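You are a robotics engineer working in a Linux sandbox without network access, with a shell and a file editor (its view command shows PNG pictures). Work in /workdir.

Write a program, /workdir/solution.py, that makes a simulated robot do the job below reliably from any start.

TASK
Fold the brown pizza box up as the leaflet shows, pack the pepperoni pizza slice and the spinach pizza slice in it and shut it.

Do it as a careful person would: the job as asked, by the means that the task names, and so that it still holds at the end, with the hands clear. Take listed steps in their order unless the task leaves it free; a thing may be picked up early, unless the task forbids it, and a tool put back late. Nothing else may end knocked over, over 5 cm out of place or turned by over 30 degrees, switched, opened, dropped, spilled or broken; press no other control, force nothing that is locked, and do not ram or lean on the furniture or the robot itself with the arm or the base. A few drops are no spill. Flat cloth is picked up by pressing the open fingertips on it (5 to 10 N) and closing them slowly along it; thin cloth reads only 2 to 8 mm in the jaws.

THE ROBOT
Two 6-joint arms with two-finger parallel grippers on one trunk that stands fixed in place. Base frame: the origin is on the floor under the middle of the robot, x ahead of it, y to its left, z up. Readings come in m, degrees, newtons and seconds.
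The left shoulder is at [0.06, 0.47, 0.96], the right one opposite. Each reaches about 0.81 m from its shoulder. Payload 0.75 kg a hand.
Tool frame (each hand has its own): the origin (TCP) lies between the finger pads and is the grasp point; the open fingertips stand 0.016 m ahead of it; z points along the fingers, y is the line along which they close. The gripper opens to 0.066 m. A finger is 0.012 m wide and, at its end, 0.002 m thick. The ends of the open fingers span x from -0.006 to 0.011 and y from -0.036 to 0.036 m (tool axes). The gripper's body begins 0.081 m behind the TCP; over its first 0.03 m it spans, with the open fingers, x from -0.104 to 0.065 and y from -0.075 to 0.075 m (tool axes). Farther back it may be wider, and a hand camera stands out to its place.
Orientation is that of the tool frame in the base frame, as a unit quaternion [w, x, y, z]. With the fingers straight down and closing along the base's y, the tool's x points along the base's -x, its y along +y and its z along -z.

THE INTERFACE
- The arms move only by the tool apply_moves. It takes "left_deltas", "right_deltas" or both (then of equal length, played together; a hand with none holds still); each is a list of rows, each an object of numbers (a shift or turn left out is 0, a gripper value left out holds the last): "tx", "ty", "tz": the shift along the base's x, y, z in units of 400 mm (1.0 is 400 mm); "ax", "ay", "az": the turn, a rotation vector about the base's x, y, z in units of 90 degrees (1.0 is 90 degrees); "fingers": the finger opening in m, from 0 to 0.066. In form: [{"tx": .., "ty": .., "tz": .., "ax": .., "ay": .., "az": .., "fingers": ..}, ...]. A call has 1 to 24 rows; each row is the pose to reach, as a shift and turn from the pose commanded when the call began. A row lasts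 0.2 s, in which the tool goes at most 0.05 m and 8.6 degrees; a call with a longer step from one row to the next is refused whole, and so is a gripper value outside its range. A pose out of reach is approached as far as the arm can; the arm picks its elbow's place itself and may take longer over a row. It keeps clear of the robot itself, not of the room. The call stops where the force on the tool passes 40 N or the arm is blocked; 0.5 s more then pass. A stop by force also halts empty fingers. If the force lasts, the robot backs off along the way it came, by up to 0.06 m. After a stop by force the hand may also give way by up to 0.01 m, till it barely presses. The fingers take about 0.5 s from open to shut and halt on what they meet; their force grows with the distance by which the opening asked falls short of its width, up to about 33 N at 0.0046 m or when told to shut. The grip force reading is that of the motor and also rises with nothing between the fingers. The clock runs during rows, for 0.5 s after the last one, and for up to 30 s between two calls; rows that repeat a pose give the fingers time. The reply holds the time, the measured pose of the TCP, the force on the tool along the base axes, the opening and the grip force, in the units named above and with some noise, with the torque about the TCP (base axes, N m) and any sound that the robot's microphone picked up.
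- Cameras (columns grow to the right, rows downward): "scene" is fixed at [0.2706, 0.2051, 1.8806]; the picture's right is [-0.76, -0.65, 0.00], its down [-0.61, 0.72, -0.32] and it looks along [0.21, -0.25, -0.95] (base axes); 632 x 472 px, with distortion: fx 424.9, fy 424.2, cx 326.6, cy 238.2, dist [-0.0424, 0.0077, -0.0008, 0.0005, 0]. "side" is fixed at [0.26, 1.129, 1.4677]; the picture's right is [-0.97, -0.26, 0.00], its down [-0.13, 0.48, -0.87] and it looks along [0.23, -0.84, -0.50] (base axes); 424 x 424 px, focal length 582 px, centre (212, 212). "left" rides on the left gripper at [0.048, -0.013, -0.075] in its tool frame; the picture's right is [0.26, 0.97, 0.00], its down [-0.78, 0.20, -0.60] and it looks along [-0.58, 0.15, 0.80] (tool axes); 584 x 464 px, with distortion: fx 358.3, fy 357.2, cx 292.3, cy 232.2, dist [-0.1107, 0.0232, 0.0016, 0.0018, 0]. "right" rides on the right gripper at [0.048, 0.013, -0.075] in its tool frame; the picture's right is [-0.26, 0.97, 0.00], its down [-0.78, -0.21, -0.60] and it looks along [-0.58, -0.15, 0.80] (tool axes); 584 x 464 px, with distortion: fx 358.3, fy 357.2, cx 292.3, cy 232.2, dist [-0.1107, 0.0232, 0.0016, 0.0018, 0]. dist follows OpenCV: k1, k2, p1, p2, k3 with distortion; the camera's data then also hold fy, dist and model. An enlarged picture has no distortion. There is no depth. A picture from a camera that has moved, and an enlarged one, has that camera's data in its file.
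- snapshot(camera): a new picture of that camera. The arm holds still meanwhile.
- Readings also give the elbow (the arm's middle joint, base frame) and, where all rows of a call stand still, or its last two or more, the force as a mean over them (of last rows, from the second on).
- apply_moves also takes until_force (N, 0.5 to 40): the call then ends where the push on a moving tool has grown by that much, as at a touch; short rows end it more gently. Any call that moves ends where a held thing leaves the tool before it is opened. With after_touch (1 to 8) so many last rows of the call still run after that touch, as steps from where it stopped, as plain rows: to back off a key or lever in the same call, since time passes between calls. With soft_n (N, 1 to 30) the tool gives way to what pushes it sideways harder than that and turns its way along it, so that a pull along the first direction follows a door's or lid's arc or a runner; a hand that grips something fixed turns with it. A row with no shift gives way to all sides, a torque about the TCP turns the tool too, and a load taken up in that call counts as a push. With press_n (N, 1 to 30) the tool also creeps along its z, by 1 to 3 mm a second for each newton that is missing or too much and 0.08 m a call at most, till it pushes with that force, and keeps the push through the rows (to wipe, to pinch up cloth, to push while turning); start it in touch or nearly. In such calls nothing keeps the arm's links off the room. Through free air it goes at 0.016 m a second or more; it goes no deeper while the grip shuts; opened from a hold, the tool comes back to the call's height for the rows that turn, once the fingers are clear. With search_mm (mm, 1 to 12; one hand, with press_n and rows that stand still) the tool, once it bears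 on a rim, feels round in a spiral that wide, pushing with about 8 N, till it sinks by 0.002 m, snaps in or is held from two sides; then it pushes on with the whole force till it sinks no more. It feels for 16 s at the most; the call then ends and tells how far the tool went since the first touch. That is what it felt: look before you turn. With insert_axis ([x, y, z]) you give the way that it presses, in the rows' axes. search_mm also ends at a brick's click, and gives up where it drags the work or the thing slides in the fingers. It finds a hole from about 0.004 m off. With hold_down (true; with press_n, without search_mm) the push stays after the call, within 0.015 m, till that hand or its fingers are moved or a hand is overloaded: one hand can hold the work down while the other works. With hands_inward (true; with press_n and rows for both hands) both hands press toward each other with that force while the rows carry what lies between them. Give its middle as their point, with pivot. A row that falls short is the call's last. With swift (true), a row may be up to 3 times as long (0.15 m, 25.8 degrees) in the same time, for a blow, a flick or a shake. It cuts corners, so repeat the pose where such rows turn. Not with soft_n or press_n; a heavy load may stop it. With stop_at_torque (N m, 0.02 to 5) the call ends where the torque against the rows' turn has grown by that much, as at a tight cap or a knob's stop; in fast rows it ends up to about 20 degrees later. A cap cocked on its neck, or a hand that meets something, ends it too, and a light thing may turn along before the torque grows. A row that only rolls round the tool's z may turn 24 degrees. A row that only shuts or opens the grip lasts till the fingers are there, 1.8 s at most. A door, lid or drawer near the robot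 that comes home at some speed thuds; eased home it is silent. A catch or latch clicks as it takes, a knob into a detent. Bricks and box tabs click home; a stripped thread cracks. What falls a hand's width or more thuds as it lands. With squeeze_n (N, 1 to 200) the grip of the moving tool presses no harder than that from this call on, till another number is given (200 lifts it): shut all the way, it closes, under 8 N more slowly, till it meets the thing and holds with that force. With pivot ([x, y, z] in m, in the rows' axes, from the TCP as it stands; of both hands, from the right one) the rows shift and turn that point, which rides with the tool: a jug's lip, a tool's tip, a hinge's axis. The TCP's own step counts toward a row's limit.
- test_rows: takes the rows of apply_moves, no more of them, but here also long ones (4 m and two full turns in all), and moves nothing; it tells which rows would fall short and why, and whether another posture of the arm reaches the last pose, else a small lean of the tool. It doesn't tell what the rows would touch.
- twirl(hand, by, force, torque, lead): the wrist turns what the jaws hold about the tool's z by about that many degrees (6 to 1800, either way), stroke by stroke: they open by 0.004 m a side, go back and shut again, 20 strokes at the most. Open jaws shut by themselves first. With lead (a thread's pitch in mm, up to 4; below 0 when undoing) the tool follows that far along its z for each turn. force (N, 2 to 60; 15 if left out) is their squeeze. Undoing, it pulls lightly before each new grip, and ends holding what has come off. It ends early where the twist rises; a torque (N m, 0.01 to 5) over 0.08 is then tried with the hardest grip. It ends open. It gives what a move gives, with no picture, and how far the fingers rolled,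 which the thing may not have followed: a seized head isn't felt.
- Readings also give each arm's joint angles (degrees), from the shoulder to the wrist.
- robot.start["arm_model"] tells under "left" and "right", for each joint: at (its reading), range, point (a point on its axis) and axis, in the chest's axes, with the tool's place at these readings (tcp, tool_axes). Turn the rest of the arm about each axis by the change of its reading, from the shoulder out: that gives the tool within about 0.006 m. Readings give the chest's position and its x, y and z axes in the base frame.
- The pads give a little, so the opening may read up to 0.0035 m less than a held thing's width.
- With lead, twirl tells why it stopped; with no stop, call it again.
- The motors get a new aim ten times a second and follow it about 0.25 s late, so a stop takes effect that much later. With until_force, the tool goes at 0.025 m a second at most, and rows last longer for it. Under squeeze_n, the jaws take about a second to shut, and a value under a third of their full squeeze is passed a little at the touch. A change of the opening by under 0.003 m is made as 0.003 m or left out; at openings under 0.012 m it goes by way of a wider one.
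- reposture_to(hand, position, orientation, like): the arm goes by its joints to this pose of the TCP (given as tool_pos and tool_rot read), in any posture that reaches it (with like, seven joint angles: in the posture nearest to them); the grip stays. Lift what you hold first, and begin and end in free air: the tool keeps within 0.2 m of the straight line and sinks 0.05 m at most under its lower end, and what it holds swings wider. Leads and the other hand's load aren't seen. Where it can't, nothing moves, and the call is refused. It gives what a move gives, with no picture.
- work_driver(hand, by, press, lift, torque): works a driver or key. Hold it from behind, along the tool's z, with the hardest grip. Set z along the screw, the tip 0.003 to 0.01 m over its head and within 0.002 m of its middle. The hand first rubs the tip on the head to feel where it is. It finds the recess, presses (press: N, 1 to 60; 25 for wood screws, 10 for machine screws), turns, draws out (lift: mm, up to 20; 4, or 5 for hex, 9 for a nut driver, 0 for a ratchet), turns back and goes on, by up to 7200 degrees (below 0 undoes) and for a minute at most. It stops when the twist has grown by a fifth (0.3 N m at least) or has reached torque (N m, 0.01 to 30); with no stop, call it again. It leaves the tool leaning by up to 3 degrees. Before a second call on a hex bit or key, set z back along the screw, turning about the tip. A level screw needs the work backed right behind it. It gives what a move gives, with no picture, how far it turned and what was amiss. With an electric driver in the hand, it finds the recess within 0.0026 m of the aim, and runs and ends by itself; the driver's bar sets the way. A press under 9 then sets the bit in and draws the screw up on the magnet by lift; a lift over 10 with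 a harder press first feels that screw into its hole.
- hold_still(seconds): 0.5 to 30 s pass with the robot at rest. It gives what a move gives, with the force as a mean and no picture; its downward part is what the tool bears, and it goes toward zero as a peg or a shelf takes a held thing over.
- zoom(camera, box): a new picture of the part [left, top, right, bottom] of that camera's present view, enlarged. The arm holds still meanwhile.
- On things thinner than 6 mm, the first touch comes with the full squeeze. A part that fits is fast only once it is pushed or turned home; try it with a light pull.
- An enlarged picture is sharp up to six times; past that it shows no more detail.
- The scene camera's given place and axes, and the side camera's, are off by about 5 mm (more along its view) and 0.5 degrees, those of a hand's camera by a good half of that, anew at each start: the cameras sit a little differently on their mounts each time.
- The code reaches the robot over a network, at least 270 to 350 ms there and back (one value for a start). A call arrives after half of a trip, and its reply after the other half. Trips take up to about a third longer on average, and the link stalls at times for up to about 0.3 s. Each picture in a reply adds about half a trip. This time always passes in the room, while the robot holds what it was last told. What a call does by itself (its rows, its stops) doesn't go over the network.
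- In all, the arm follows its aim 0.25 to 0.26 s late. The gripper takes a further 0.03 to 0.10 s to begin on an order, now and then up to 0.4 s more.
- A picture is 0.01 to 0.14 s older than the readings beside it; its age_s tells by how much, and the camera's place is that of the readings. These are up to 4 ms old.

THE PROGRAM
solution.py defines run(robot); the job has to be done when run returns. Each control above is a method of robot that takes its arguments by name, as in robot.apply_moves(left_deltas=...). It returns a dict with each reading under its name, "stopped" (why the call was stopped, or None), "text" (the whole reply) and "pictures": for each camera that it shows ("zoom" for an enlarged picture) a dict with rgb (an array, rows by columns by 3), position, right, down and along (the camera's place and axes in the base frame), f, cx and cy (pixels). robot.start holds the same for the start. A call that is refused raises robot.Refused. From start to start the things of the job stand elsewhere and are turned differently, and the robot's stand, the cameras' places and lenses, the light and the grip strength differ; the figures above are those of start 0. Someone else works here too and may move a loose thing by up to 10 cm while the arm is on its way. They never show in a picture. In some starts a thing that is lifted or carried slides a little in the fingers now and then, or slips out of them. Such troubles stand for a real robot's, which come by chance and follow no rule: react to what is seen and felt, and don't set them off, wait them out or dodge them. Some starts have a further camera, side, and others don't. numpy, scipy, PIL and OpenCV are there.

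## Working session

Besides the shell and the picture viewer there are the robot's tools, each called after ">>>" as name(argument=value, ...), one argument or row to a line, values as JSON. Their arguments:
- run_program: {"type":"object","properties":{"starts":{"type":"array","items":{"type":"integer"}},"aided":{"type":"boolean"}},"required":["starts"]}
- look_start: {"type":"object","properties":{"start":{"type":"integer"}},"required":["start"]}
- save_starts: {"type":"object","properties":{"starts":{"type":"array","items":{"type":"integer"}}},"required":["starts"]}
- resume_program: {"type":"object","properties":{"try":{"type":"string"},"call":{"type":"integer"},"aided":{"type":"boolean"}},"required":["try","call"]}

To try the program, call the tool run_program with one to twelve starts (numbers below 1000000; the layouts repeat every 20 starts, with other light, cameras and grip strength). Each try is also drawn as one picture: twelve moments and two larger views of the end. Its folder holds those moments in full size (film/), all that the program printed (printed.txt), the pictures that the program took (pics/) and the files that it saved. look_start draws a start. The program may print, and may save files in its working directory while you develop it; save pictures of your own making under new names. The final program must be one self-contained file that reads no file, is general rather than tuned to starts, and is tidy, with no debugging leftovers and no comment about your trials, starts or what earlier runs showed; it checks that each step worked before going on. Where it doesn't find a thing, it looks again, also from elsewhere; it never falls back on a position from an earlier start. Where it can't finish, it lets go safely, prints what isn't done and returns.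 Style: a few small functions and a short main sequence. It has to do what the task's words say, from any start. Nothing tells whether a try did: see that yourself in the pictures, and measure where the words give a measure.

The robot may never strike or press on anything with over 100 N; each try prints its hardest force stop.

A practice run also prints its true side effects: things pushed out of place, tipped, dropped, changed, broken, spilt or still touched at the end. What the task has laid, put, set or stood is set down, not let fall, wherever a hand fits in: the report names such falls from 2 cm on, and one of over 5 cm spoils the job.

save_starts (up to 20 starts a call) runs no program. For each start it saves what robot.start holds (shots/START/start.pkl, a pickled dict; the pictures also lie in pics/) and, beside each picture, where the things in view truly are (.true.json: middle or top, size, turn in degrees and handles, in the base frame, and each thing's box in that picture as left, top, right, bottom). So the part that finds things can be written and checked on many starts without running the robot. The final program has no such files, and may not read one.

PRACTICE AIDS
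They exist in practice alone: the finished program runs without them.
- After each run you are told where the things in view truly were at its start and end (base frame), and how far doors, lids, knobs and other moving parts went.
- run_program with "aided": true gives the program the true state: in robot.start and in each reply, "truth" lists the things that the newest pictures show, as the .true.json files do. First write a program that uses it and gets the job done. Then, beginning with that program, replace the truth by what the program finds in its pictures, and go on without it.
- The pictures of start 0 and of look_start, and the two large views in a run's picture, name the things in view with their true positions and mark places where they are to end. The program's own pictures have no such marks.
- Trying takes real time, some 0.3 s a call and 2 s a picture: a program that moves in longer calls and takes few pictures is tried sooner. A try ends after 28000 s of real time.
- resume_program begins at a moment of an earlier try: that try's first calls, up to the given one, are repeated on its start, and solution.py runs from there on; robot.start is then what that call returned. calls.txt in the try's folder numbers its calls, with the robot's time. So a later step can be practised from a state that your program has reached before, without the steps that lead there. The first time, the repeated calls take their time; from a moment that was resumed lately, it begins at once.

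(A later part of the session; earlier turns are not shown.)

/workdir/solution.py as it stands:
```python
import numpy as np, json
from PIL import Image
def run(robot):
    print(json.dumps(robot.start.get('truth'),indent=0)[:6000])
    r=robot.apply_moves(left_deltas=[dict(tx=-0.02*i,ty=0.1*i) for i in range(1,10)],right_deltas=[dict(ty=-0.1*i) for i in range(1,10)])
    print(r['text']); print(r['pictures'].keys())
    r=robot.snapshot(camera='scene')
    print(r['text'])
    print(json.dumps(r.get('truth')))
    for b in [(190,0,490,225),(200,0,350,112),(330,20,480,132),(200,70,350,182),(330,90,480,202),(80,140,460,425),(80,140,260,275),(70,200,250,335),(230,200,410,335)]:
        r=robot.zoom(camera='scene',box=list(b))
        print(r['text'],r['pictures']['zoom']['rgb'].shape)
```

```bash
cd /workdir; ls -R runs/002_start14; cat runs/002_start14/calls.txt; head -c 1500 runs/002_start14/printed.txt
```

```text
runs/002_start14:
calls.txt
film
film.png
pics
printed.txt
solution.py

runs/002_start14/film:
00_0s.png
01_0s.png
02_0s.png
03_3s.png
04_3s.png
05_3s.png
06_3s.png
07_3s.png
08_3s.png
09_8s.png
10_8s.png
11_8s.png

runs/002_start14/pics:
000_left.json
000_left.png
000_right.json
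000_right.png
000_scene.json
000_scene.png
000_side.json
000_side.png
002_scene.json
002_scene.png
003_zoom.json
003_zoom.png
004_zoom.json
004_zoom.png
005_zoom.json
005_zoom.png
006_zoom.json
006_zoom.png
007_zoom.json
007_zoom.png
008_zoom.json
008_zoom.png
009_zoom.json
009_zoom.png
010_zoom.json
010_zoom.png
011_zoom.json
011_zoom.png
1 2.5 s apply_moves
2 2.9 s snapshot
3 3.4 s zoom
4 4.0 s zoom
5 4.5 s zoom
6 5.0 s zoom
7 5.5 s zoom
8 6.0 s zoom
9 6.5 s zoom
10 7.1 s zoom
11 7.6 s zoom
[
{
"name": "brown pizza box",
"centre": [
0.538,
0.237,
0.741
],
"size": [
0.183,
0.193,
0.003
],
"yaw": 168.0,
"tilt": 0,
"foot_top_z": [
0.74,
0.743
]
},
{
"name": "pepperoni pizza slice",
"centre": [
0.478,
-0.302,
0.763
],
"size": [
0.052,
0.1,
0.022
],
"yaw": -74.0,
"tilt": 0,
"foot_top_z": [
0.752,
0.773
]
},
{
"name": "brown pizza box inside",
"top": [
0.537,
0.236,
0.743
],
"size": [
0.156,
0.156
],
"yaw": 168.0
},
{
"name": "spinach pizza slice",
"centre": [
0.611,
-0.272,
0.763
],
"size": [
0.052,
0.1,
0.022
],
"yaw": -81.0,
"tilt": 0,
"foot_top_z": [
0.752,
0.773
]
},
{
"name": "brown pizza box lid flap",
"centre": [
0.465,
-0.102,
0.741
],
"handles": [
[
0.463,
-0.114,
0.741
]
],
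"moves": "turns",
"axis": [
-0.98,
0.21,
0.0
],
"pivot": [
0.47,
-0.083,
0.741
],
"now": 0.0,
"shut_open": [
90.0,
0.0
]
},
{
"name": "brown pizza box right lid wing",
"centre": [
0.384,
0.025,
0.741
],
"handles": [
[
0.369,
0.017,
0.741
]
],
"moves": "turns",
"axis": [
0.21,
0.98,
0.0
],
"pivot": [
0.403,
0.024,
0.741
],
"now": 0.0,
"shut_open": [
90.0,
0.0
]
},
{
"name": "brown pizza box right back ear",
"centre": [
0.4,
0.144,
0.741
],
"handles": [
[
0.4,
0.123,
0.741
]
],
"moves": "turns",
"axis": [
-0.98,
0.21,
0.0
],
"pivot": [
0.405,
0.17,
0.741
],
"now": 0.0,
"shut_open": [
90.0,
0.0
]
},
{
"name": "brown pizza box lid",
"centre": [
0.489,
0.006,
0.741
],
"moves": "turns",
"axis": [
-0.98,
0.21,
0.0
],
"pivot": [
0.508,
0.096,
0.741
],
"now": 0.0,
"shut_open": [
90.0,
0.0
]
},
{
```

View /workdir/runs/002_start14/pics/003_zoom.png

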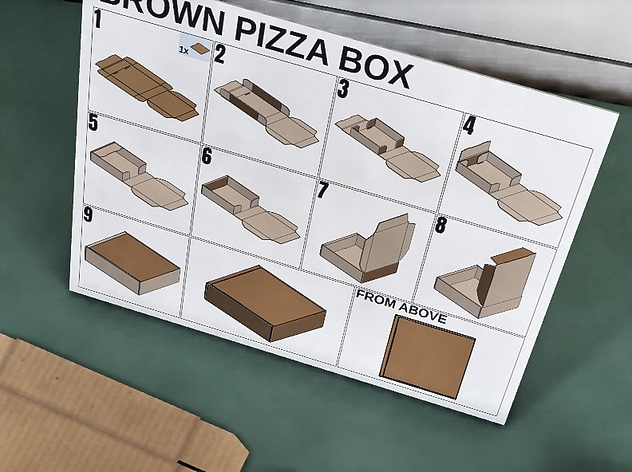

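View /workdir/runs/002_start14/pics/008_zoom.png

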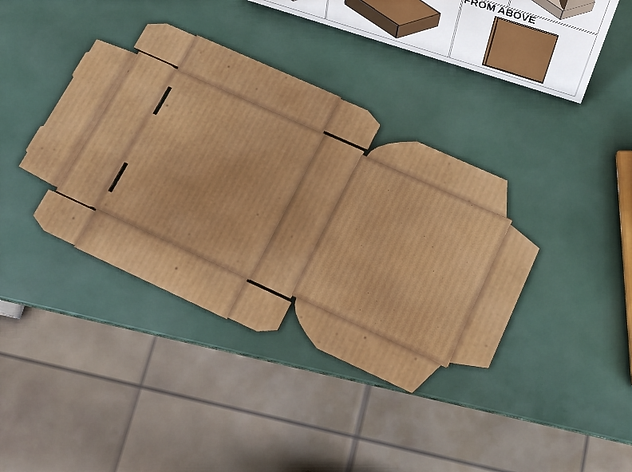

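View /workdir/runs/002_start14/film.png

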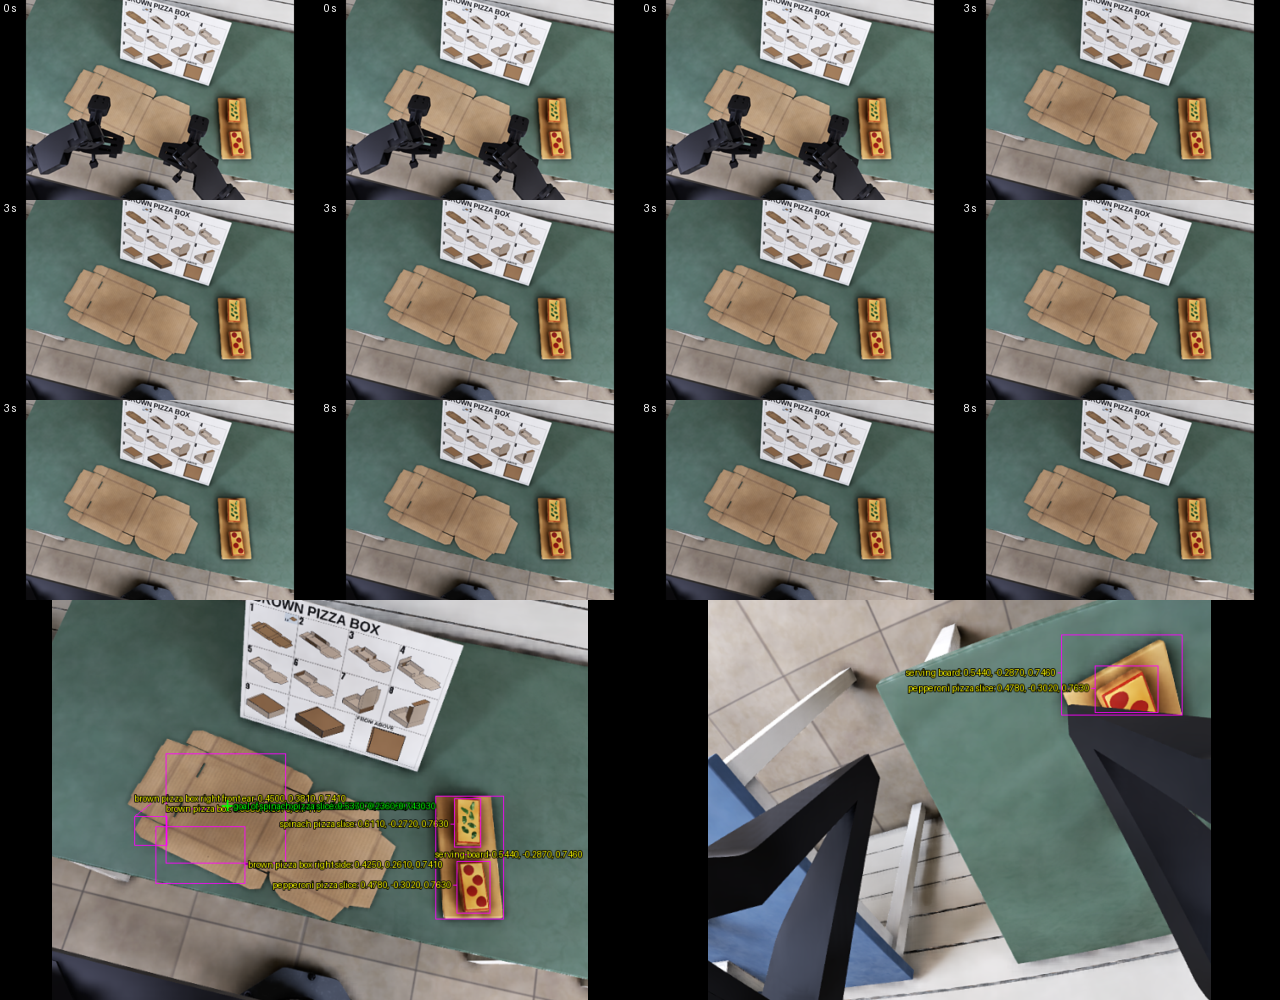

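```bash
cd /workdir; python3 -c "
from PIL import Image
W=Image.new('RGB',(1264,944))
for i,n in enumerate([4,5,6,7]): W.paste(Image.open(f'runs/002_start14/pics/00{n}_zoom.png'),(632*(i%2),472*(i//2)))
W.save('pics/a.png')
W=Image.new('RGB',(1264,944))
for i,n in enumerate(['009','010','011']): W.paste(Image.open(f'runs/002_start14/pics/{n}_zoom.png'),(632*(i%2),472*(i//2)))
W.save('pics/b.png')
"
cat > /tmp/b.py <<'E'
import json,glob
import numpy as np, collections
acc=collections.defaultdict(list)
for s in range(20):
    th={}
    for f in glob.glob(f'shots/{s}/pics/*.true.json'):
        for t in json.load(open(f))['things']:
            th[t['name']]=t
    b=th['brown pizza box']; c=np.array(b['centre']); y=np.radians(b['yaw']-180)
    R=np.array([[np.cos(y),-np.sin(y),0],[np.sin(y),np.cos(y),0],[0,0,1]])
    for n,t in th.items():
        if 'pivot' in t:
            acc[n].append(np.r_[R.T@(np.array(t['centre'])-c),R.T@(np.array(t['pivot'])-c),R.T@np.array(t['axis']),t['shut_open'], R.T@(np.array(t.get('handles',[c])[0])-c)])
np.set_printoptions(precision=4,suppress=True,linewidth=200)
for n,v in acc.items(): print(n[16:],len(v),np.mean(v,0))
E
python3 /tmp/b.py
```

```text
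right back ear 20 [-0.1155 -0.1203  0.     -0.1163 -0.0934  0.     -1.0005  0.0001  0.     90.      0.     -0.1113 -0.1407  0.    ]
right lid wing 20 [-0.1059 -0.2395  0.     -0.087  -0.2364  0.      0.0001  1.0005  0.     90.      0.     -0.1191 -0.2504  0.    ]
right side 20 [-0.1157 -0.      0.     -0.0914 -0.      0.      0.0001  1.0005  0.     90.      0.      0.      0.      0.    ]
back wall 20 [-0.     -0.1208  0.     -0.0001 -0.0967  0.     -1.0005  0.0001  0.     90.      0.      0.      0.      0.    ]
lid 20 [ 0.0001 -0.2364  0.      0.     -0.1448  0.     -1.0005  0.0001  0.     90.      0.      0.      0.      0.    ]
right front ear 19 [-0.1154  0.1224  0.     -0.1162  0.0933  0.      1.0003 -0.0006  0.     90.      0.     -0.1112  0.145   0.    ]
lid flap 11 [ 0.0003 -0.3474  0.      0.0003 -0.3275  0.     -1.001  -0.0013  0.     90.      0.      0.0002 -0.3596  0.    ]
left lid wing 10 [ 0.1061 -0.2394  0.      0.0874 -0.2363  0.      0.0022 -1.0008  0.     90.      0.      0.1194 -0.2501  0.    ]
front wall 17 [ 0.      0.1208  0.      0.0001  0.0965  0.      1.0001 -0.0001  0.     90.      0.      0.      0.      0.    ]
wall top 16 [ 0.      0.148   0.      0.      0.1446  0.      1.0001 -0.0004  0.     90.      0.      0.      0.      0.    ]
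inner wall 11 [ 0.      0.1752  0.      0.      0.1514  0.      1.0002 -0.001   0.     90.      0.     -0.      0.1906  0.    ]
left side 15 [ 0.1157 -0.0001  0.      0.0915 -0.0002  0.     -0.0003 -1.      0.     90.      0.      0.      0.      0.    ]
left back ear 17 [ 0.1155 -0.1202  0.      0.1164 -0.0932  0.     -1.0003 -0.0001  0.     90.      0.      0.1057 -0.1407  0.    ]
left front ear 7 [ 0.116   0.1219  0.      0.1167  0.0925  0.      0.9996 -0.0041  0.     90.      0.      0.1063  0.1446  0.    ]
```

View /workdir/pics/a.png

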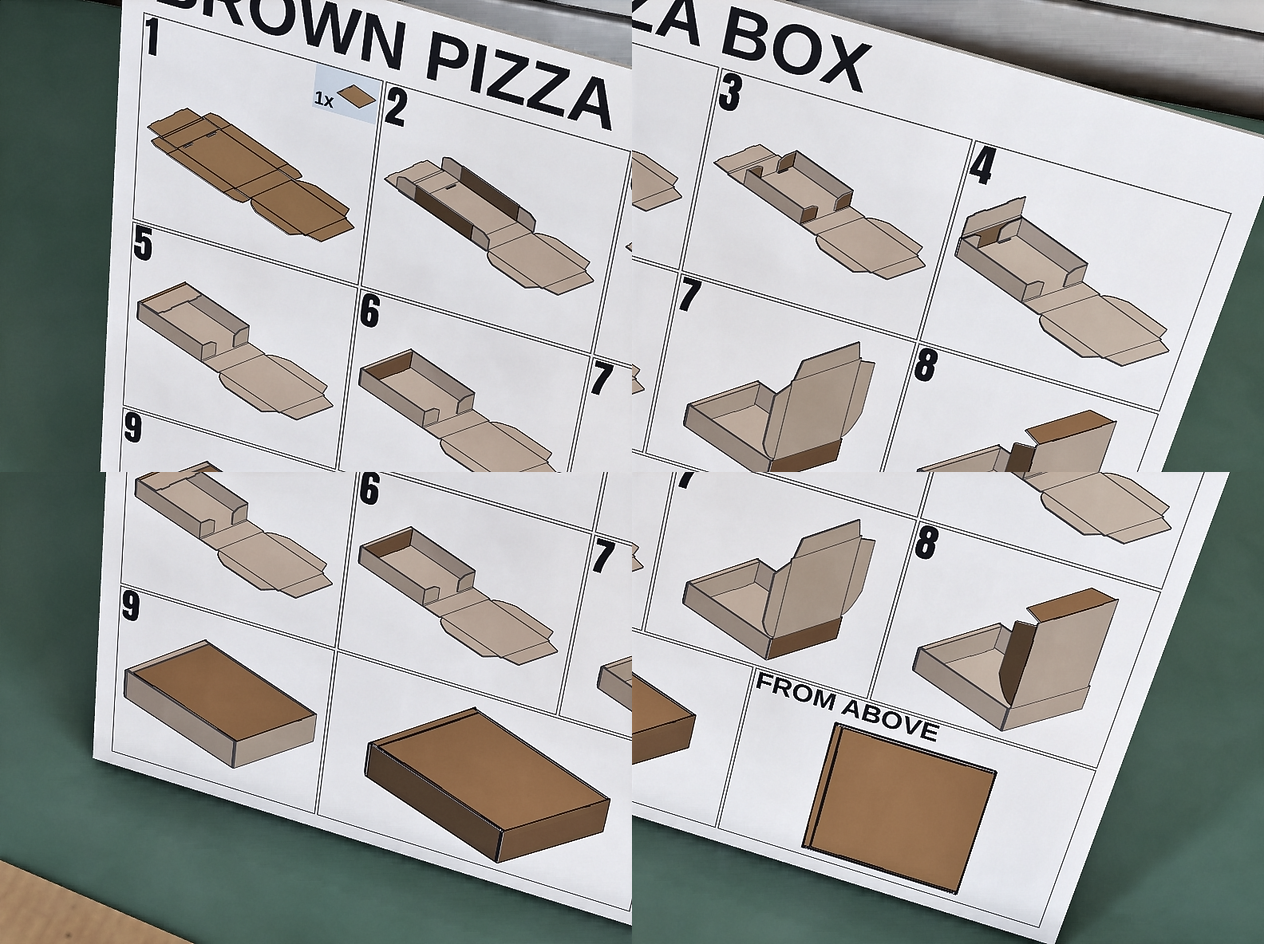

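View /workdir/pics/b.png

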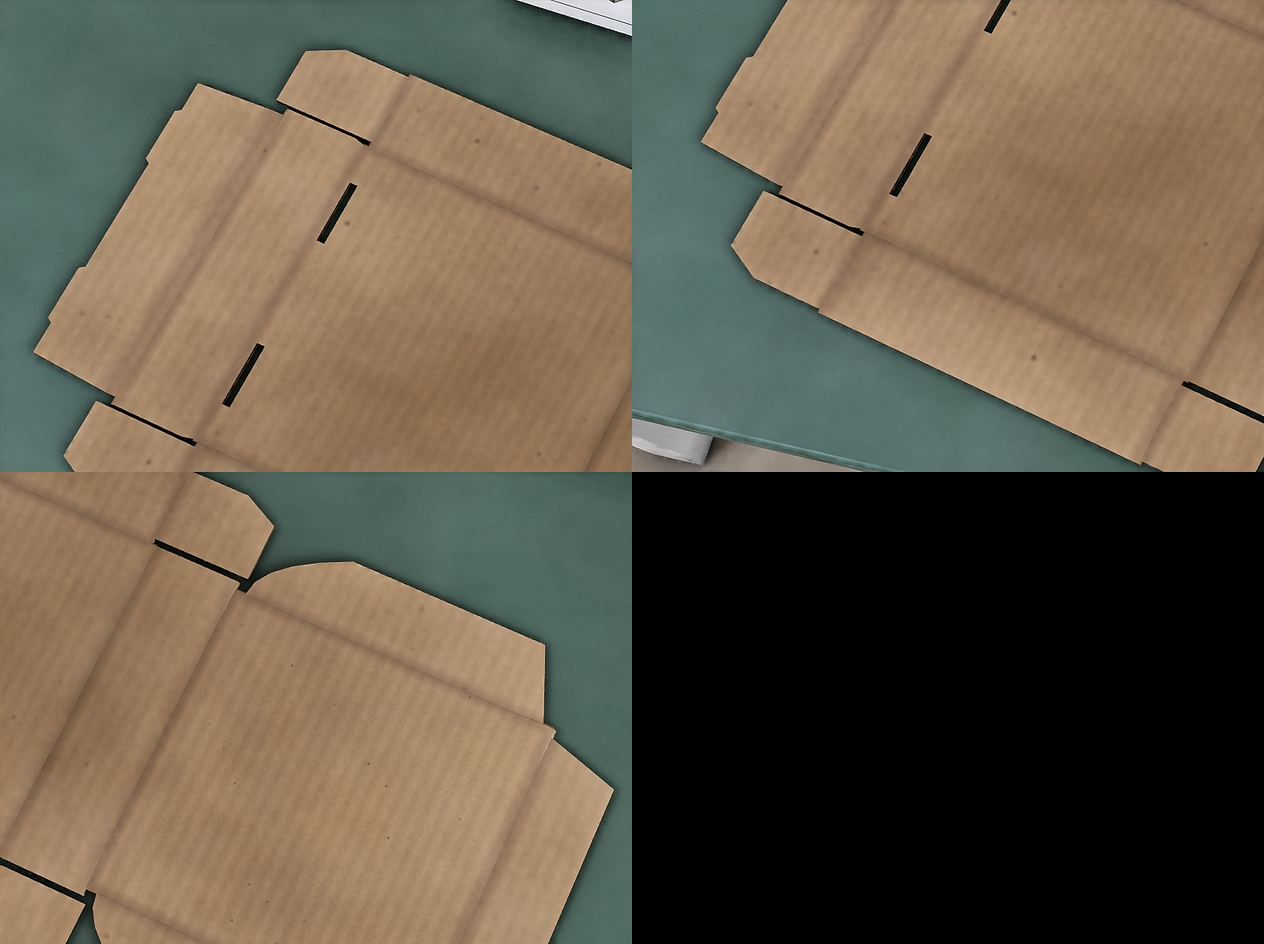

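```bash
mkdir -p /workdir/dev; cd /workdir
cat > dev/lib.py <<'E'
import json
import numpy as np
from scipy.spatial.transform import Rotation as Rot, Slerp
np.set_printoptions(precision=4, suppress=True, linewidth=200)
A = np.array
SIDES = ('left', 'right')
def quat2R(q): return Rot.from_quat([q[1], q[2], q[3], q[0]]).as_matrix()
def rotv(v): return Rot.from_rotvec(np.radians(A(v, float))).as_matrix()
def Rx(a): return rotv([a, 0, 0])
def Ry(a): return rotv([0, a, 0])
def Rz(a): return rotv([0, 0, a])
DOWN = np.diag([-1., 1, -1])
def unit(v): v = A(v, float); return v / np.linalg.norm(v)
def frame(z, y):
    z = unit(z); y = A(y, float); y = unit(y - z * (y @ z)); return np.c_[np.cross(y, z), y, z]

class Bot:
    def __init__(s, robot, cmd=None):
        s.r = robot; s.last = robot.start; s.n = 0
        s.cmd = {h: s.meas(h) for h in SIDES}
        s.fing = {h: s.last[h + '_gripper_width'] for h in SIDES}
        if cmd: s.cmd = {h: (A(cmd[h][0]), rotv(cmd[h][1])) for h in SIDES}
    def state(s):
        return {h: (s.cmd[h][0].round(5).tolist(), np.degrees(Rot.from_matrix(s.cmd[h][1]).as_rotvec()).round(3).tolist()) for h in SIDES}
    def meas(s, h): return A(s.last[h + '_tool_pos']), quat2R(s.last[h + '_tool_rot'])
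    def force(s, h): return A(s.last[h + '_wrist_force'])
    def move(s, step=0.04, astep=7., hold=0, opts={}, **paths):
        """paths: hand -> list of (pos, R, fingers), played together, waypoint by waypoint"""
        paths = {h: (p if isinstance(p, list) else [p]) for h, p in paths.items()}
        cur = {h: s.cmd[h] + (s.fing[h],) for h in paths}
        seq = {h: [] for h in paths}
        for k in range(max(map(len, paths.values()))):
            tg = {}
            for h, p in paths.items():
                w = tuple(p[min(k, len(p) - 1)]) + (None, None)
                tg[h] = tuple(cur[h][i] if w[i] is None else w[i] for i in range(3))
            rv = {h: Rot.from_matrix(tg[h][1] @ cur[h][1].T).as_rotvec() for h in paths}
            n = int(np.ceil(max(max(np.linalg.norm(A(tg[h][0]) - cur[h][0]) / step, np.degrees(np.linalg.norm(rv[h])) / astep, 1e-3) for h in paths)))
            for h in paths:
                for i in range(1, n + 1):
                    f = i / n
                    seq[h].append((cur[h][0] + f * (A(tg[h][0]) - cur[h][0]), Rot.from_rotvec(f * rv[h]).as_matrix() @ cur[h][1], cur[h][2] + f * (tg[h][2] - cur[h][2])))
                cur[h] = seq[h][-1]
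        for h in paths: seq[h] += [seq[h][-1]] * hold
        N = len(next(iter(seq.values())))
        for a in range(0, N, 24):
            kw = {}
            for h in paths:
                p0, R0 = s.cmd[h]; rows = []
                for p, R, f in seq[h][a:a + 24]:
                    t = (p - p0) / 0.4; w = np.degrees(Rot.from_matrix(R @ R0.T).as_rotvec()) / 90
                    row = dict(zip(('tx', 'ty', 'tz', 'ax', 'ay', 'az'), map(float, np.r_[t, w])))
                    if abs(f - s.fing[h]) > 1e-6 or rows and 'fingers' in rows[-1]: row['fingers'] = float(np.clip(f, 0, 0.066))
                    rows.append(row)
                kw[h + '_deltas'] = rows
            s.last = s.r.apply_moves(**kw, **opts); s.n += 1
            for h in paths:
                e = seq[h][a:a + 24][-1]; s.cmd[h] = e[:2]; s.fing[h] = e[2]
            if s.last['stopped']:
                print('STOP', s.n, s.last['stopped'])
                for h in paths: s.cmd[h] = s.meas(h)
                return False
        return True
    def show(s, tag='', hs=SIDES):
        for h in hs:
            p, R = s.meas(h)
            print(f"[{s.n}] {tag} {h[0]} p{p} err{(p - s.cmd[h][0]) * 1000} r{np.degrees(Rot.from_matrix(R @ s.cmd[h][1].T).as_rotvec()).round(1)} F{s.force(h)} w{s.last[h + '_gripper_width']}")
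    def snap(s, cam):
        r = s.r.snapshot(camera=cam); s.n += 1; s.seen = r
        return r['pictures'][cam]
    def zoom_at(s, cam, p, size):
        pic = s.cams[cam] if hasattr(s, 'cams') else None
        d = A(p) - pic['position']; z = d @ pic['along']
        u = pic['cx'] + pic['f'] * (d @ pic['right']) / z; v = pic['cy'] + pic['f'] * (d @ pic['down']) / z
        H, W = pic['rgb'].shape[:2]; w = min(pic['f'] * size / z / 2, W / 2); h = w * H / W
        u = np.clip(u, w, W - w); v = np.clip(v, h, H - h)
        r = s.r.zoom(camera=cam, box=[int(u - w), int(v - h), int(u + w), int(v + h)]); s.n += 1; s.seen = r
        return r['pictures']['zoom']
def truth(r): return {t['name'].replace('brown pizza box ', ''): t for t in r.get('truth', [])}
def angles(r): return {n: t['now'] for n, t in truth(r).items() if 'now' in t}
E
cat > dev/mk.sh <<'E'
#!/bin/bash
cd /workdir; cat dev/lib.py "$@" > solution.py
E
chmod +x dev/mk.sh
cat > dev/e1.py <<'E'
def run(robot):
    b=Bot(robot); b.cams=robot.start['pictures']
    b.move(left=([0.3,0.45,1.05],DOWN)); 
    P=A([0.45,0.0,1.05])
    b.move(right=([0.4,-0.1,1.05],DOWN)); b.show()
    for y,f in [([1,0,0],0.066),([1,0,0],0),([0,0,1],0)]:
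        R=frame([0,1,0],-A(y)) if y[0] else frame([0,1,0],[0,0,1])
        b.move(right=(P,R,f),hold=3); b.show(str(y)); print(b.last['right_joint angles'])
        b.zoom_at('scene',P-R[:,2]*0.07,0.35)
        b.zoom_at('scene',P-R[:,2]*0.02,0.15)
        b.zoom_at('side',P,0.3)
        b.snap('right')
E
dev/mk.sh dev/e1.py
```

```text
(no output)
```

>>> run_program(
  starts=[14],
)

```text
start 14: the program ran to its end; ended at 21 s after 17 calls; force stops 0; side effects: none; picture: runs/003_start14/film.png
truly, at the start (base frame, m): brown pizza box middle [0.538, 0.237, 0.741], turned 168.0 degrees; pepperoni pizza slice middle [0.478, -0.302, 0.763], turned -74.0 degrees; brown pizza box inside top [0.537, 0.236, 0.743], turned 168.0 degrees; spinach pizza slice middle [0.611, -0.272, 0.763], turned -81.0 degrees; brown pizza box lid flap middle [0.465, -0.102, 0.741], turned to 0.0 degrees (shut 90.0, open 0.0); brown pizza box right lid wing middle [0.384, 0.025, 0.741], turned to 0.0 degrees (shut 90.0, open 0.0); brown pizza box right back ear middle [0.4, 0.144, 0.741], turned to 0.0 degrees (shut 90.0, open 0.0); brown pizza box lid middle [0.489, 0.006, 0.741], turned to 0.0 degrees (shut 90.0, open 0.0); brown pizza box right side middle [0.425, 0.261, 0.741], turned to 0.0 degrees (shut 90.0, open 0.0); brown pizza box back wall middle [0.513, 0.119, 0.741], turned to -0.0 degrees (shut 90.0, open 0.0); brown pizza box left lid wing middle [0.591, -0.019, 0.741], turned to 0.0 degrees (shut 90.0, open 0.0); serving board middle [0.544, -0.287, 0.746], turned -77.0 degrees; brown pizza box right front ear middle [0.45, 0.381, 0.741], turned to -0.0 degrees (shut 90.0, open 0.0); brown pizza box left back ear middle [0.626, 0.096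, 0.741], turned to 0.0 degrees (shut 90.0, open 0.0)
truly, at the end (base frame, m): brown pizza box middle [0.538, 0.237, 0.741], turned 168.0 degrees; pepperoni pizza slice middle [0.478, -0.302, 0.763], turned -74.0 degrees; brown pizza box inside top [0.537, 0.236, 0.743], turned 168.0 degrees; spinach pizza slice middle [0.611, -0.272, 0.763], turned -81.0 degrees; brown pizza box lid middle [0.489, 0.006, 0.741], turned to 0.0 degrees (shut 90.0, open 0.0); brown pizza box right lid wing middle [0.384, 0.025, 0.741], turned to 0.0 degrees (shut 90.0, open 0.0); brown pizza box lid flap middle [0.465, -0.102, 0.741], turned to 0.0 degrees (shut 90.0, open 0.0); brown pizza box back wall middle [0.513, 0.119, 0.741], turned to -0.0 degrees (shut 90.0, open 0.0); brown pizza box left lid wing middle [0.591, -0.019, 0.741], turned to 0.0 degrees (shut 90.0, open 0.0); brown pizza box right back ear middle [0.4, 0.144, 0.741], turned to 0.0 degrees (shut 90.0, open 0.0); brown pizza box right front ear middle [0.45, 0.381, 0.741], turned to -0.0 degrees (shut 90.0, open 0.0); brown pizza box left back ear middle [0.626, 0.096, 0.741], turned to 0.0 degrees (shut 90.0, open 0.0); brown pizza box right side middle [0.425, 0.261, 0.741], turned to 0.0 degrees (shut 90.0, open 0.0); brown pizza box wall top middle [0.569, 0.382, 0.741], turned to -0.0 degrees (shut 90.0, open 0.0); brown pizza box inner wall middle [0.574, 0.408, 0.741], turned to 0.0 degrees (shut 90.0, open 0.0); brown pizza box left side middle [0.651, 0.213, 0.741], turned to 0.0 degrees (shut 90.0, open 0.0)
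truly, parts that move: brown pizza box lid flap turns from 90 (shut) to 0 (open) degrees: 0 at the start, 0 to 0 on the way, 0 at the end; brown pizza box right lid wing turns from 90 (shut) to 0 (open) degrees: 0 at the start, 0 to 0 on the way, 0 at the end; brown pizza box right back ear turns from 90 (shut) to 0 (open) degrees: 0 at the start, 0 to 0 on the way, 0 at the end; brown pizza box lid turns from 90 (shut) to 0 (open) degrees: 0 at the start, 0 to 0 on the way, 0 at the end; brown pizza box right side turns from 90 (shut) to 0 (open) degrees: 0 at the start, 0 to 0 on the way, 0 at the end; brown pizza box back wall turns from 90 (shut) to 0 (open) degrees: -0 at the start, -0 to -0 on the way, -0 at the end; brown pizza box left lid wing turns from 90 (shut) to 0 (open) degrees: 0 at the start, 0 to 0 on the way, 0 at the end; brown pizza box right front ear turns from 90 (shut) to 0 (open) degrees: -0 at the start, -0 to -0 on the way, -0 at the end
[2]  l p[0.3    0.4506 1.0546] err[0.  0.6 4.6] r[-0.5  0.6 -0.1] F[ 6.9 -1.3  4.3] w0.0659
[2]  r p[ 0.3996 -0.1008  1.053 ] err[-0.4 -0.8  3. ] r[ 0.3 -0.1 -0.5] F[-10.8 -10.9  -7. ] w0.0659
[3] [1, 0, 0] l p[0.2996 0.4506 1.0543] err[-0.4  0.6  4.3] r[-0.5  0.6 -0.1] F[ 4.7 -0.6  2.5] w0.0659
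[3] [1, 0, 0] r p[0.4479 0.0002 1.0468] err[-2.1  0.2 -3.2] r[-0.3  1.   1. ] F[-8.1 -5.   0.4] w0.0659
[34.6, 31.7, 0.0, 85.3, 106.5, 60.3, -120.4]
[8] [1, 0, 0] l p[0.2994 0.4507 1.0539] err[-0.6  0.7  3.9] r[-0.5  0.6 -0.1] F[ 5.6 -0.3  1.2] w0.0659
[8] [1, 0, 0] r p[0.4478 0.0003 1.0472] err[-2.2  0.3 -2.8] r[-0.1  0.9  1.3] F[-9.  -5.1  1.2] w0.0
[34.6, 31.8, 0.0, 85.1, 106.5, 60.6, -120.4]
[13] [0, 0, 1] l p[0.2992 0.4507 1.0539] err[-0.8  0.7  3.9] r[-0.5  0.5 -0.1] F[ 3.2 -0.8  0.9] w0.0659
[13] [0, 0, 1] r p[0.4525 0.     1.0437] err[ 2.5  0.  -6.3] r[-0.2  1.2 -0.7] F[ 5.1  2.6 -0.4] w0.0
[34.7, 31.8, 0.0, 85.8, 108.1, 59.1, -31.5]
```

```bash
cd /workdir; cat > dev/mont.py <<'E'
#!/usr/bin/env python3
"""mont.py RUN [cols] [scale] pattern... -> pics/m.png"""
import sys,glob,os
from PIL import Image,ImageDraw
run=sorted(glob.glob(f'/workdir/runs/{sys.argv[1]}*'))[-1] if sys.argv[1]!='last' else sorted(glob.glob('/workdir/runs/*'),key=os.path.getmtime)[-1]
cols=int(sys.argv[2]); w=int(sys.argv[3])
fs=[]
for p in sys.argv[4:] or ['pics/*']:
    fs+=[f for f in sorted(glob.glob(f'{run}/{p}.png')) if '000_' not in f]
fs=sorted(set(fs))
h=w*3//4; rows=-(-len(fs)//cols)
W=Image.new('RGB',(w*cols,h*rows))
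for i,f in enumerate(fs):
    m=Image.open(f).convert('RGB'); k=min(w/m.width,h/m.height); m=m.resize((int(m.width*k),int(m.height*k)),Image.LANCZOS)
    d=ImageDraw.Draw(m); d.rectangle([0,0,90,12],fill=0); d.text((2,0),os.path.basename(f)[:-4],fill=(255,255,0))
    W.paste(m,(w*(i%cols),h*(i//cols)))
W.save('/workdir/pics/m.png'); print(run,len(fs))
E
chmod +x dev/mont.py; dev/mont.py 003 4 480
```

```text
/workdir/runs/003_start14 12
```

View /workdir/pics/m.png

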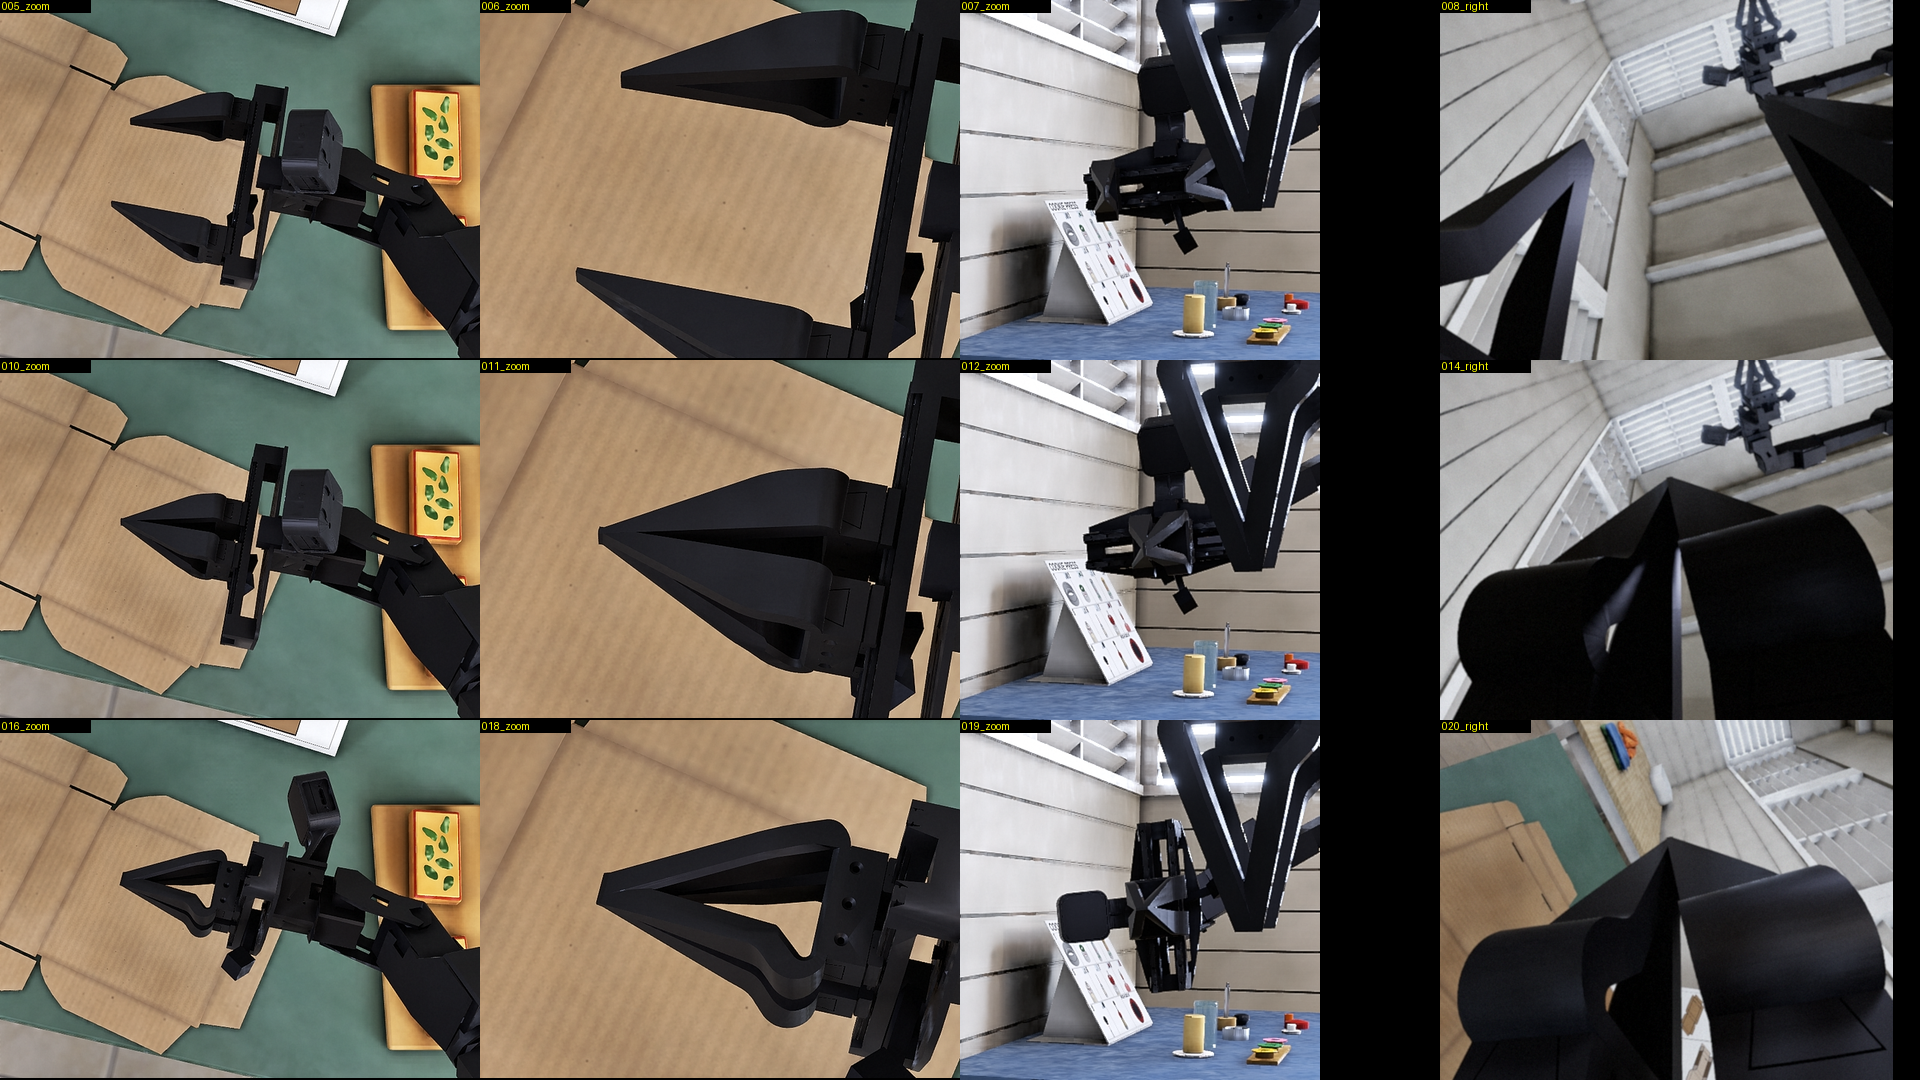

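```bash
cd /workdir
cat >> dev/lib.py <<'E'
TIP = 0.016
def boxframe(t):
    c = A(t['brown pizza box']['centre']); c[2] = 0.74
    return c, Rz(t['brown pizza box']['yaw'] - 180)
def tilt(az, el):
    return A([np.cos(np.radians(el)) * np.cos(np.radians(az)), np.cos(np.radians(el)) * np.sin(np.radians(az)), -np.sin(np.radians(el))])
def at(p, R, f=0., side=0):
    """pose that puts the finger tip (side -1/+1: that finger, 0: middle) at p"""
    return (A(p) - R @ A([0, side * (f / 2 + 0.001), TIP]), R, f)
E
cat > dev/e2.py <<'E'
def run(robot):
    b=Bot(robot); b.cams=robot.start['pictures']
    c,B=boxframe(truth(robot.start)); W=lambda *p: c+B@A(p)
    Rr=frame(tilt(55,50),[-1,1,0])
    Rl=frame(B@tilt(-90,35),[0,0,-1]); print(Rl)
    b.move(left=at(W(0,0.23,0.2),Rl,0.066,1),right=at(W(0,0.03,0.2),Rr)); b.show()
    b.move(left=at(W(0,0.23,0.03),Rl,0.066,1),right=at(W(0,0.03,0.03),Rr)); b.show()
    for z in np.arange(0.02,-0.026,-0.005):
        b.move(left=at(W(0,0.23,max(z,-0.01)),Rl,0.066,1),right=at(W(0,0.03,z),Rr),step=0.003); b.show(f'{z:.3f}')
    b.zoom_at('side',W(0,0.17,0.02),0.3); b.snap('left')
    for y in np.arange(0.22,0.17,-0.005):
        b.move(left=at(W(0,y,-0.01),Rl,0.066,1),step=0.003); b.show(f'y{y:.3f}',['left'])
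    b.zoom_at('side',W(0,0.17,0.02),0.3); print(angles(b.seen)); b.snap('left'); print(angles(b.seen),truth(b.seen)['brown pizza box'])
    print(b.state())
E
dev/mk.sh dev/e2.py
```

```text
(no output)
```

>>> run_program(
  starts=[19],
  aided=true,
)

```text
start 19: the program ran to its end; ended at 37 s after 26 calls; force stops 0; side effects: pizza box is still touched; pizza box inner is still touched; picture: runs/004_start19/film.png
truly, at the start (base frame, m): brown pizza box middle [0.475, 0.14, 0.741], turned 178.0 degrees; pepperoni pizza slice middle [0.524, -0.323, 0.763], turned -61.0 degrees; brown pizza box inside top [0.475, 0.138, 0.743], turned 178.0 degrees; spinach pizza slice middle [0.645, -0.263, 0.763], turned -68.0 degrees; brown pizza box right side middle [0.359, 0.143, 0.741], turned to 0.0 degrees (shut 90.0, open 0.0); brown pizza box right back ear middle [0.356, 0.023, 0.741], turned to 0.0 degrees (shut 90.0, open 0.0); brown pizza box right front ear middle [0.363, 0.266, 0.741], turned to -0.0 degrees (shut 90.0, open 0.0); brown pizza box back wall middle [0.471, 0.019, 0.741], turned to -0.0 degrees (shut 90.0, open 0.0); brown pizza box right lid wing middle [0.362, -0.096, 0.741], turned to 0.0 degrees (shut 90.0, open 0.0); brown pizza box front wall middle [0.479, 0.261, 0.741], turned to -0.0 degrees (shut 90.0, open 0.0); brown pizza box wall top middle [0.479, 0.288, 0.741], turned to -0.0 degrees (shut 90.0, open 0.0); brown pizza box lid middle [0.468, -0.096, 0.741], turned to 0.0 degrees (shut 90.0, open 0.0); brown pizza box inner wall middle [0.48, 0.315, 0.741], turned to 0.0 degrees (shut 90.0, open 0.0)
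truly, at the end (base frame, m): brown pizza box middle [0.485, 0.149, 0.741], turned 178.0 degrees; pepperoni pizza slice middle [0.524, -0.323, 0.763], turned -61.0 degrees; brown pizza box inside top [0.485, 0.148, 0.743], turned 178.0 degrees; spinach pizza slice middle [0.645, -0.263, 0.763], turned -68.0 degrees; brown pizza box inner wall middle [0.493, 0.324, 0.742], turned to -0.0 degrees (shut 90.0, open 0.0); brown pizza box wall top middle [0.492, 0.297, 0.742], turned to -0.0 degrees (shut 90.0, open 0.0); brown pizza box front wall middle [0.491, 0.27, 0.742], turned to 0.1 degrees (shut 90.0, open 0.0); brown pizza box back wall middle [0.48, 0.029, 0.741], turned to 0.1 degrees (shut 90.0, open 0.0); brown pizza box right side middle [0.37, 0.155, 0.742], turned to 0.1 degrees (shut 90.0, open 0.0); brown pizza box right front ear middle [0.375, 0.277, 0.742], turned to -0.0 degrees (shut 90.0, open 0.0); brown pizza box right back ear middle [0.365, 0.034, 0.742], turned to 0.1 degrees (shut 90.0, open 0.0); brown pizza box left side middle [0.601, 0.144, 0.742], turned to 0.1 degrees (shut 90.0, open 0.0); brown pizza box left front ear middle [0.606, 0.267, 0.742], turned to -0.0 degrees (shut 90.0, open 0.0); brown pizza box left back ear middle [0.596, 0.024, 0.742], turned to 0.0 degrees (shut 90.0, open 0.0); brown pizza box lid middle [0.475, -0.087, 0.742], turned to -0.0 degrees (shut 90.0, open 0.0); brown pizza box right lid wing middle [0.369, -0.085, 0.742], turned to 0.0 degrees (shut 90.0, open 0.0)
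truly, parts that move: brown pizza box right side turns from 90 (shut) to 0 (open) degrees: 0 at the start, 0 to 0.1 on the way, 0.1 at the end; brown pizza box right back ear turns from 90 (shut) to 0 (open) degrees: 0 at the start, 0 to 0.1 on the way, 0.1 at the end; brown pizza box right front ear turns from 90 (shut) to 0 (open) degrees: -0 at the start, -0 to -0 on the way, -0 at the end; brown pizza box back wall turns from 90 (shut) to 0 (open) degrees: -0 at the start, -0 to 0.1 on the way, 0.1 at the end; brown pizza box right lid wing turns from 90 (shut) to 0 (open) degrees: 0 at the start, 0 to 0 on the way, 0 at the end; brown pizza box front wall turns from 90 (shut) to 0 (open) degrees: -0 at the start, -0 to 0.2 on the way, 0.1 at the end; brown pizza box wall top turns from 90 (shut) to 0 (open) degrees: -0 at the start, -0 to -0 on the way, -0 at the end; brown pizza box lid turns from 90 (shut) to 0 (open) degrees: 0 at the start, -0.1 to 0 on the way, -0 at the end
rr[-14.9037 -10.9686  10.3716] r[1.5 0.6 0.8] F[-8.2  0.7 11. ] w0.065
[10] -0.015 r p[0.4656 0.1127 0.7612] err[ -4.548  -48.8571  23.9433] r[ 0.   0.5 -2.9] F[-5.4 -9.  16.3] w0.0023
[11] -0.020 l p[0.4679 0.3525 0.7774] err[-14.9037 -10.9686  10.3716] r[1.5 0.6 0.8] F[-7.3  0.3 10.7] w0.065
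[11] -0.020 r p[0.4665 0.1139 0.7614] err[ -3.648  -47.6571  29.1433] r[ 0.3  0.2 -3. ] F[ -7.7 -12.1  19.7] w0.0023
[12] -0.025 l p[0.4679 0.3526 0.7774] err[-14.9037 -10.8686  10.3716] r[1.5 0.7 0.7] F[-7.3  0.8 11.6] w0.065
[12] -0.025 r p[0.4674 0.1151 0.7612] err[ -2.748  -46.4571  33.9433] r[ 0.9 -0.2 -2.9] F[ 2.   2.1 18.7] w0.0023
[15] y0.220 l p[0.4689 0.3522 0.7777] err[-13.5547  -1.2747  10.6716] r[1.4 1.6 1.6] F[-5.5  8.  12.1] w0.065
[16] y0.215 l p[0.47   0.3522 0.7776] err[-12.2802   3.7222  10.5716] r[1.4 2.1 2.3] F[-5.7  9.4 13.1] w0.0646
[17] y0.210 l p[0.4705 0.352  0.7774] err[-11.6057   8.5192  10.3716] r[1.4 2.2 2.9] F[-5.7 12.6 14. ] w0.0646
[18] y0.205 l p[0.4718 0.3515 0.7774] err[-10.1312  13.0162  10.3716] r[1.4 2.5 3.5] F[-7.8 14.6 18.3] w0.0646
[19] y0.200 l p[0.4742 0.3491 0.7776] err[-7.5567 15.6131 10.5716] r[1.5 2.1 4.1] F[-6.8 13.5 14.8] w0.065
[20] y0.195 l p[0.4755 0.3479 0.7775] err[-6.0822 19.4101 10.4716] r[1.5 2.  4.3] F[-5.9 15.4 15.9] w0.065
[21] y0.190 l p[0.4802 0.3458 0.7776] err[-1.2077 22.307  10.5716] r[ 1.8 -0.1  4.4] F[-2.  15.1 13.2] w0.0654
[22] y0.185 l p[0.4813 0.3455 0.7777] err[ 0.0668 27.004  10.6716] r[1.7 0.1 4.9] F[-4.4 15.9 13.3] w0.0654
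[23] y0.180 l p[0.4833 0.3446 0.7777] err[ 2.2413 31.1009 10.6716] r[ 1.9 -0.1  5.3] F[-1.6 17.7 12.3] w0.0654
[24] y0.175 l p[0.4852 0.3436 0.7779] err[ 4.3158 35.0979 10.8716] r[ 2.  -0.5  5.8] F[-0.2 19.1 13.1] w0.0657
{'inner wall': -0.0, 'wall top': -0.0, 'front wall': 0.1, 'back wall': 0.1, 'right side': 0.1, 'right front ear': -0.0, 'right back ear': 0.1, 'left side': 0.1, 'left front ear': -0.0, 'left back ear': 0.0, 'lid': -0.0, 'right lid wing': 0.0}
{'inner wall': -0.0, 'wall top': -0.0, 'front wall': 0.1, 'back wall': 0.1, 'right side': 0.1, 'right front ear': -0.0, 'right back ear': 0.1, 'left side': 0.1, 'left front ear': -0.0, 'left back ear': 0.0, 'lid': -0.0, 'right lid wing': 0.0} {'name': 'brown pizza box', 'centre': [0.485, 0.15, 0.741], 'size': [0.183, 0.193, 0.003], 'yaw': 178.0, 'tilt': 0, 'foot_top_z': [0.74, 0.743]}
{'left': ([0.48088, 0.3085, 0.76703], [-2.772, -158.824, 82.678]), 'right': ([0.47015, 0.16156, 0.72726], [-57.567, 131.429, 27.167])}
```

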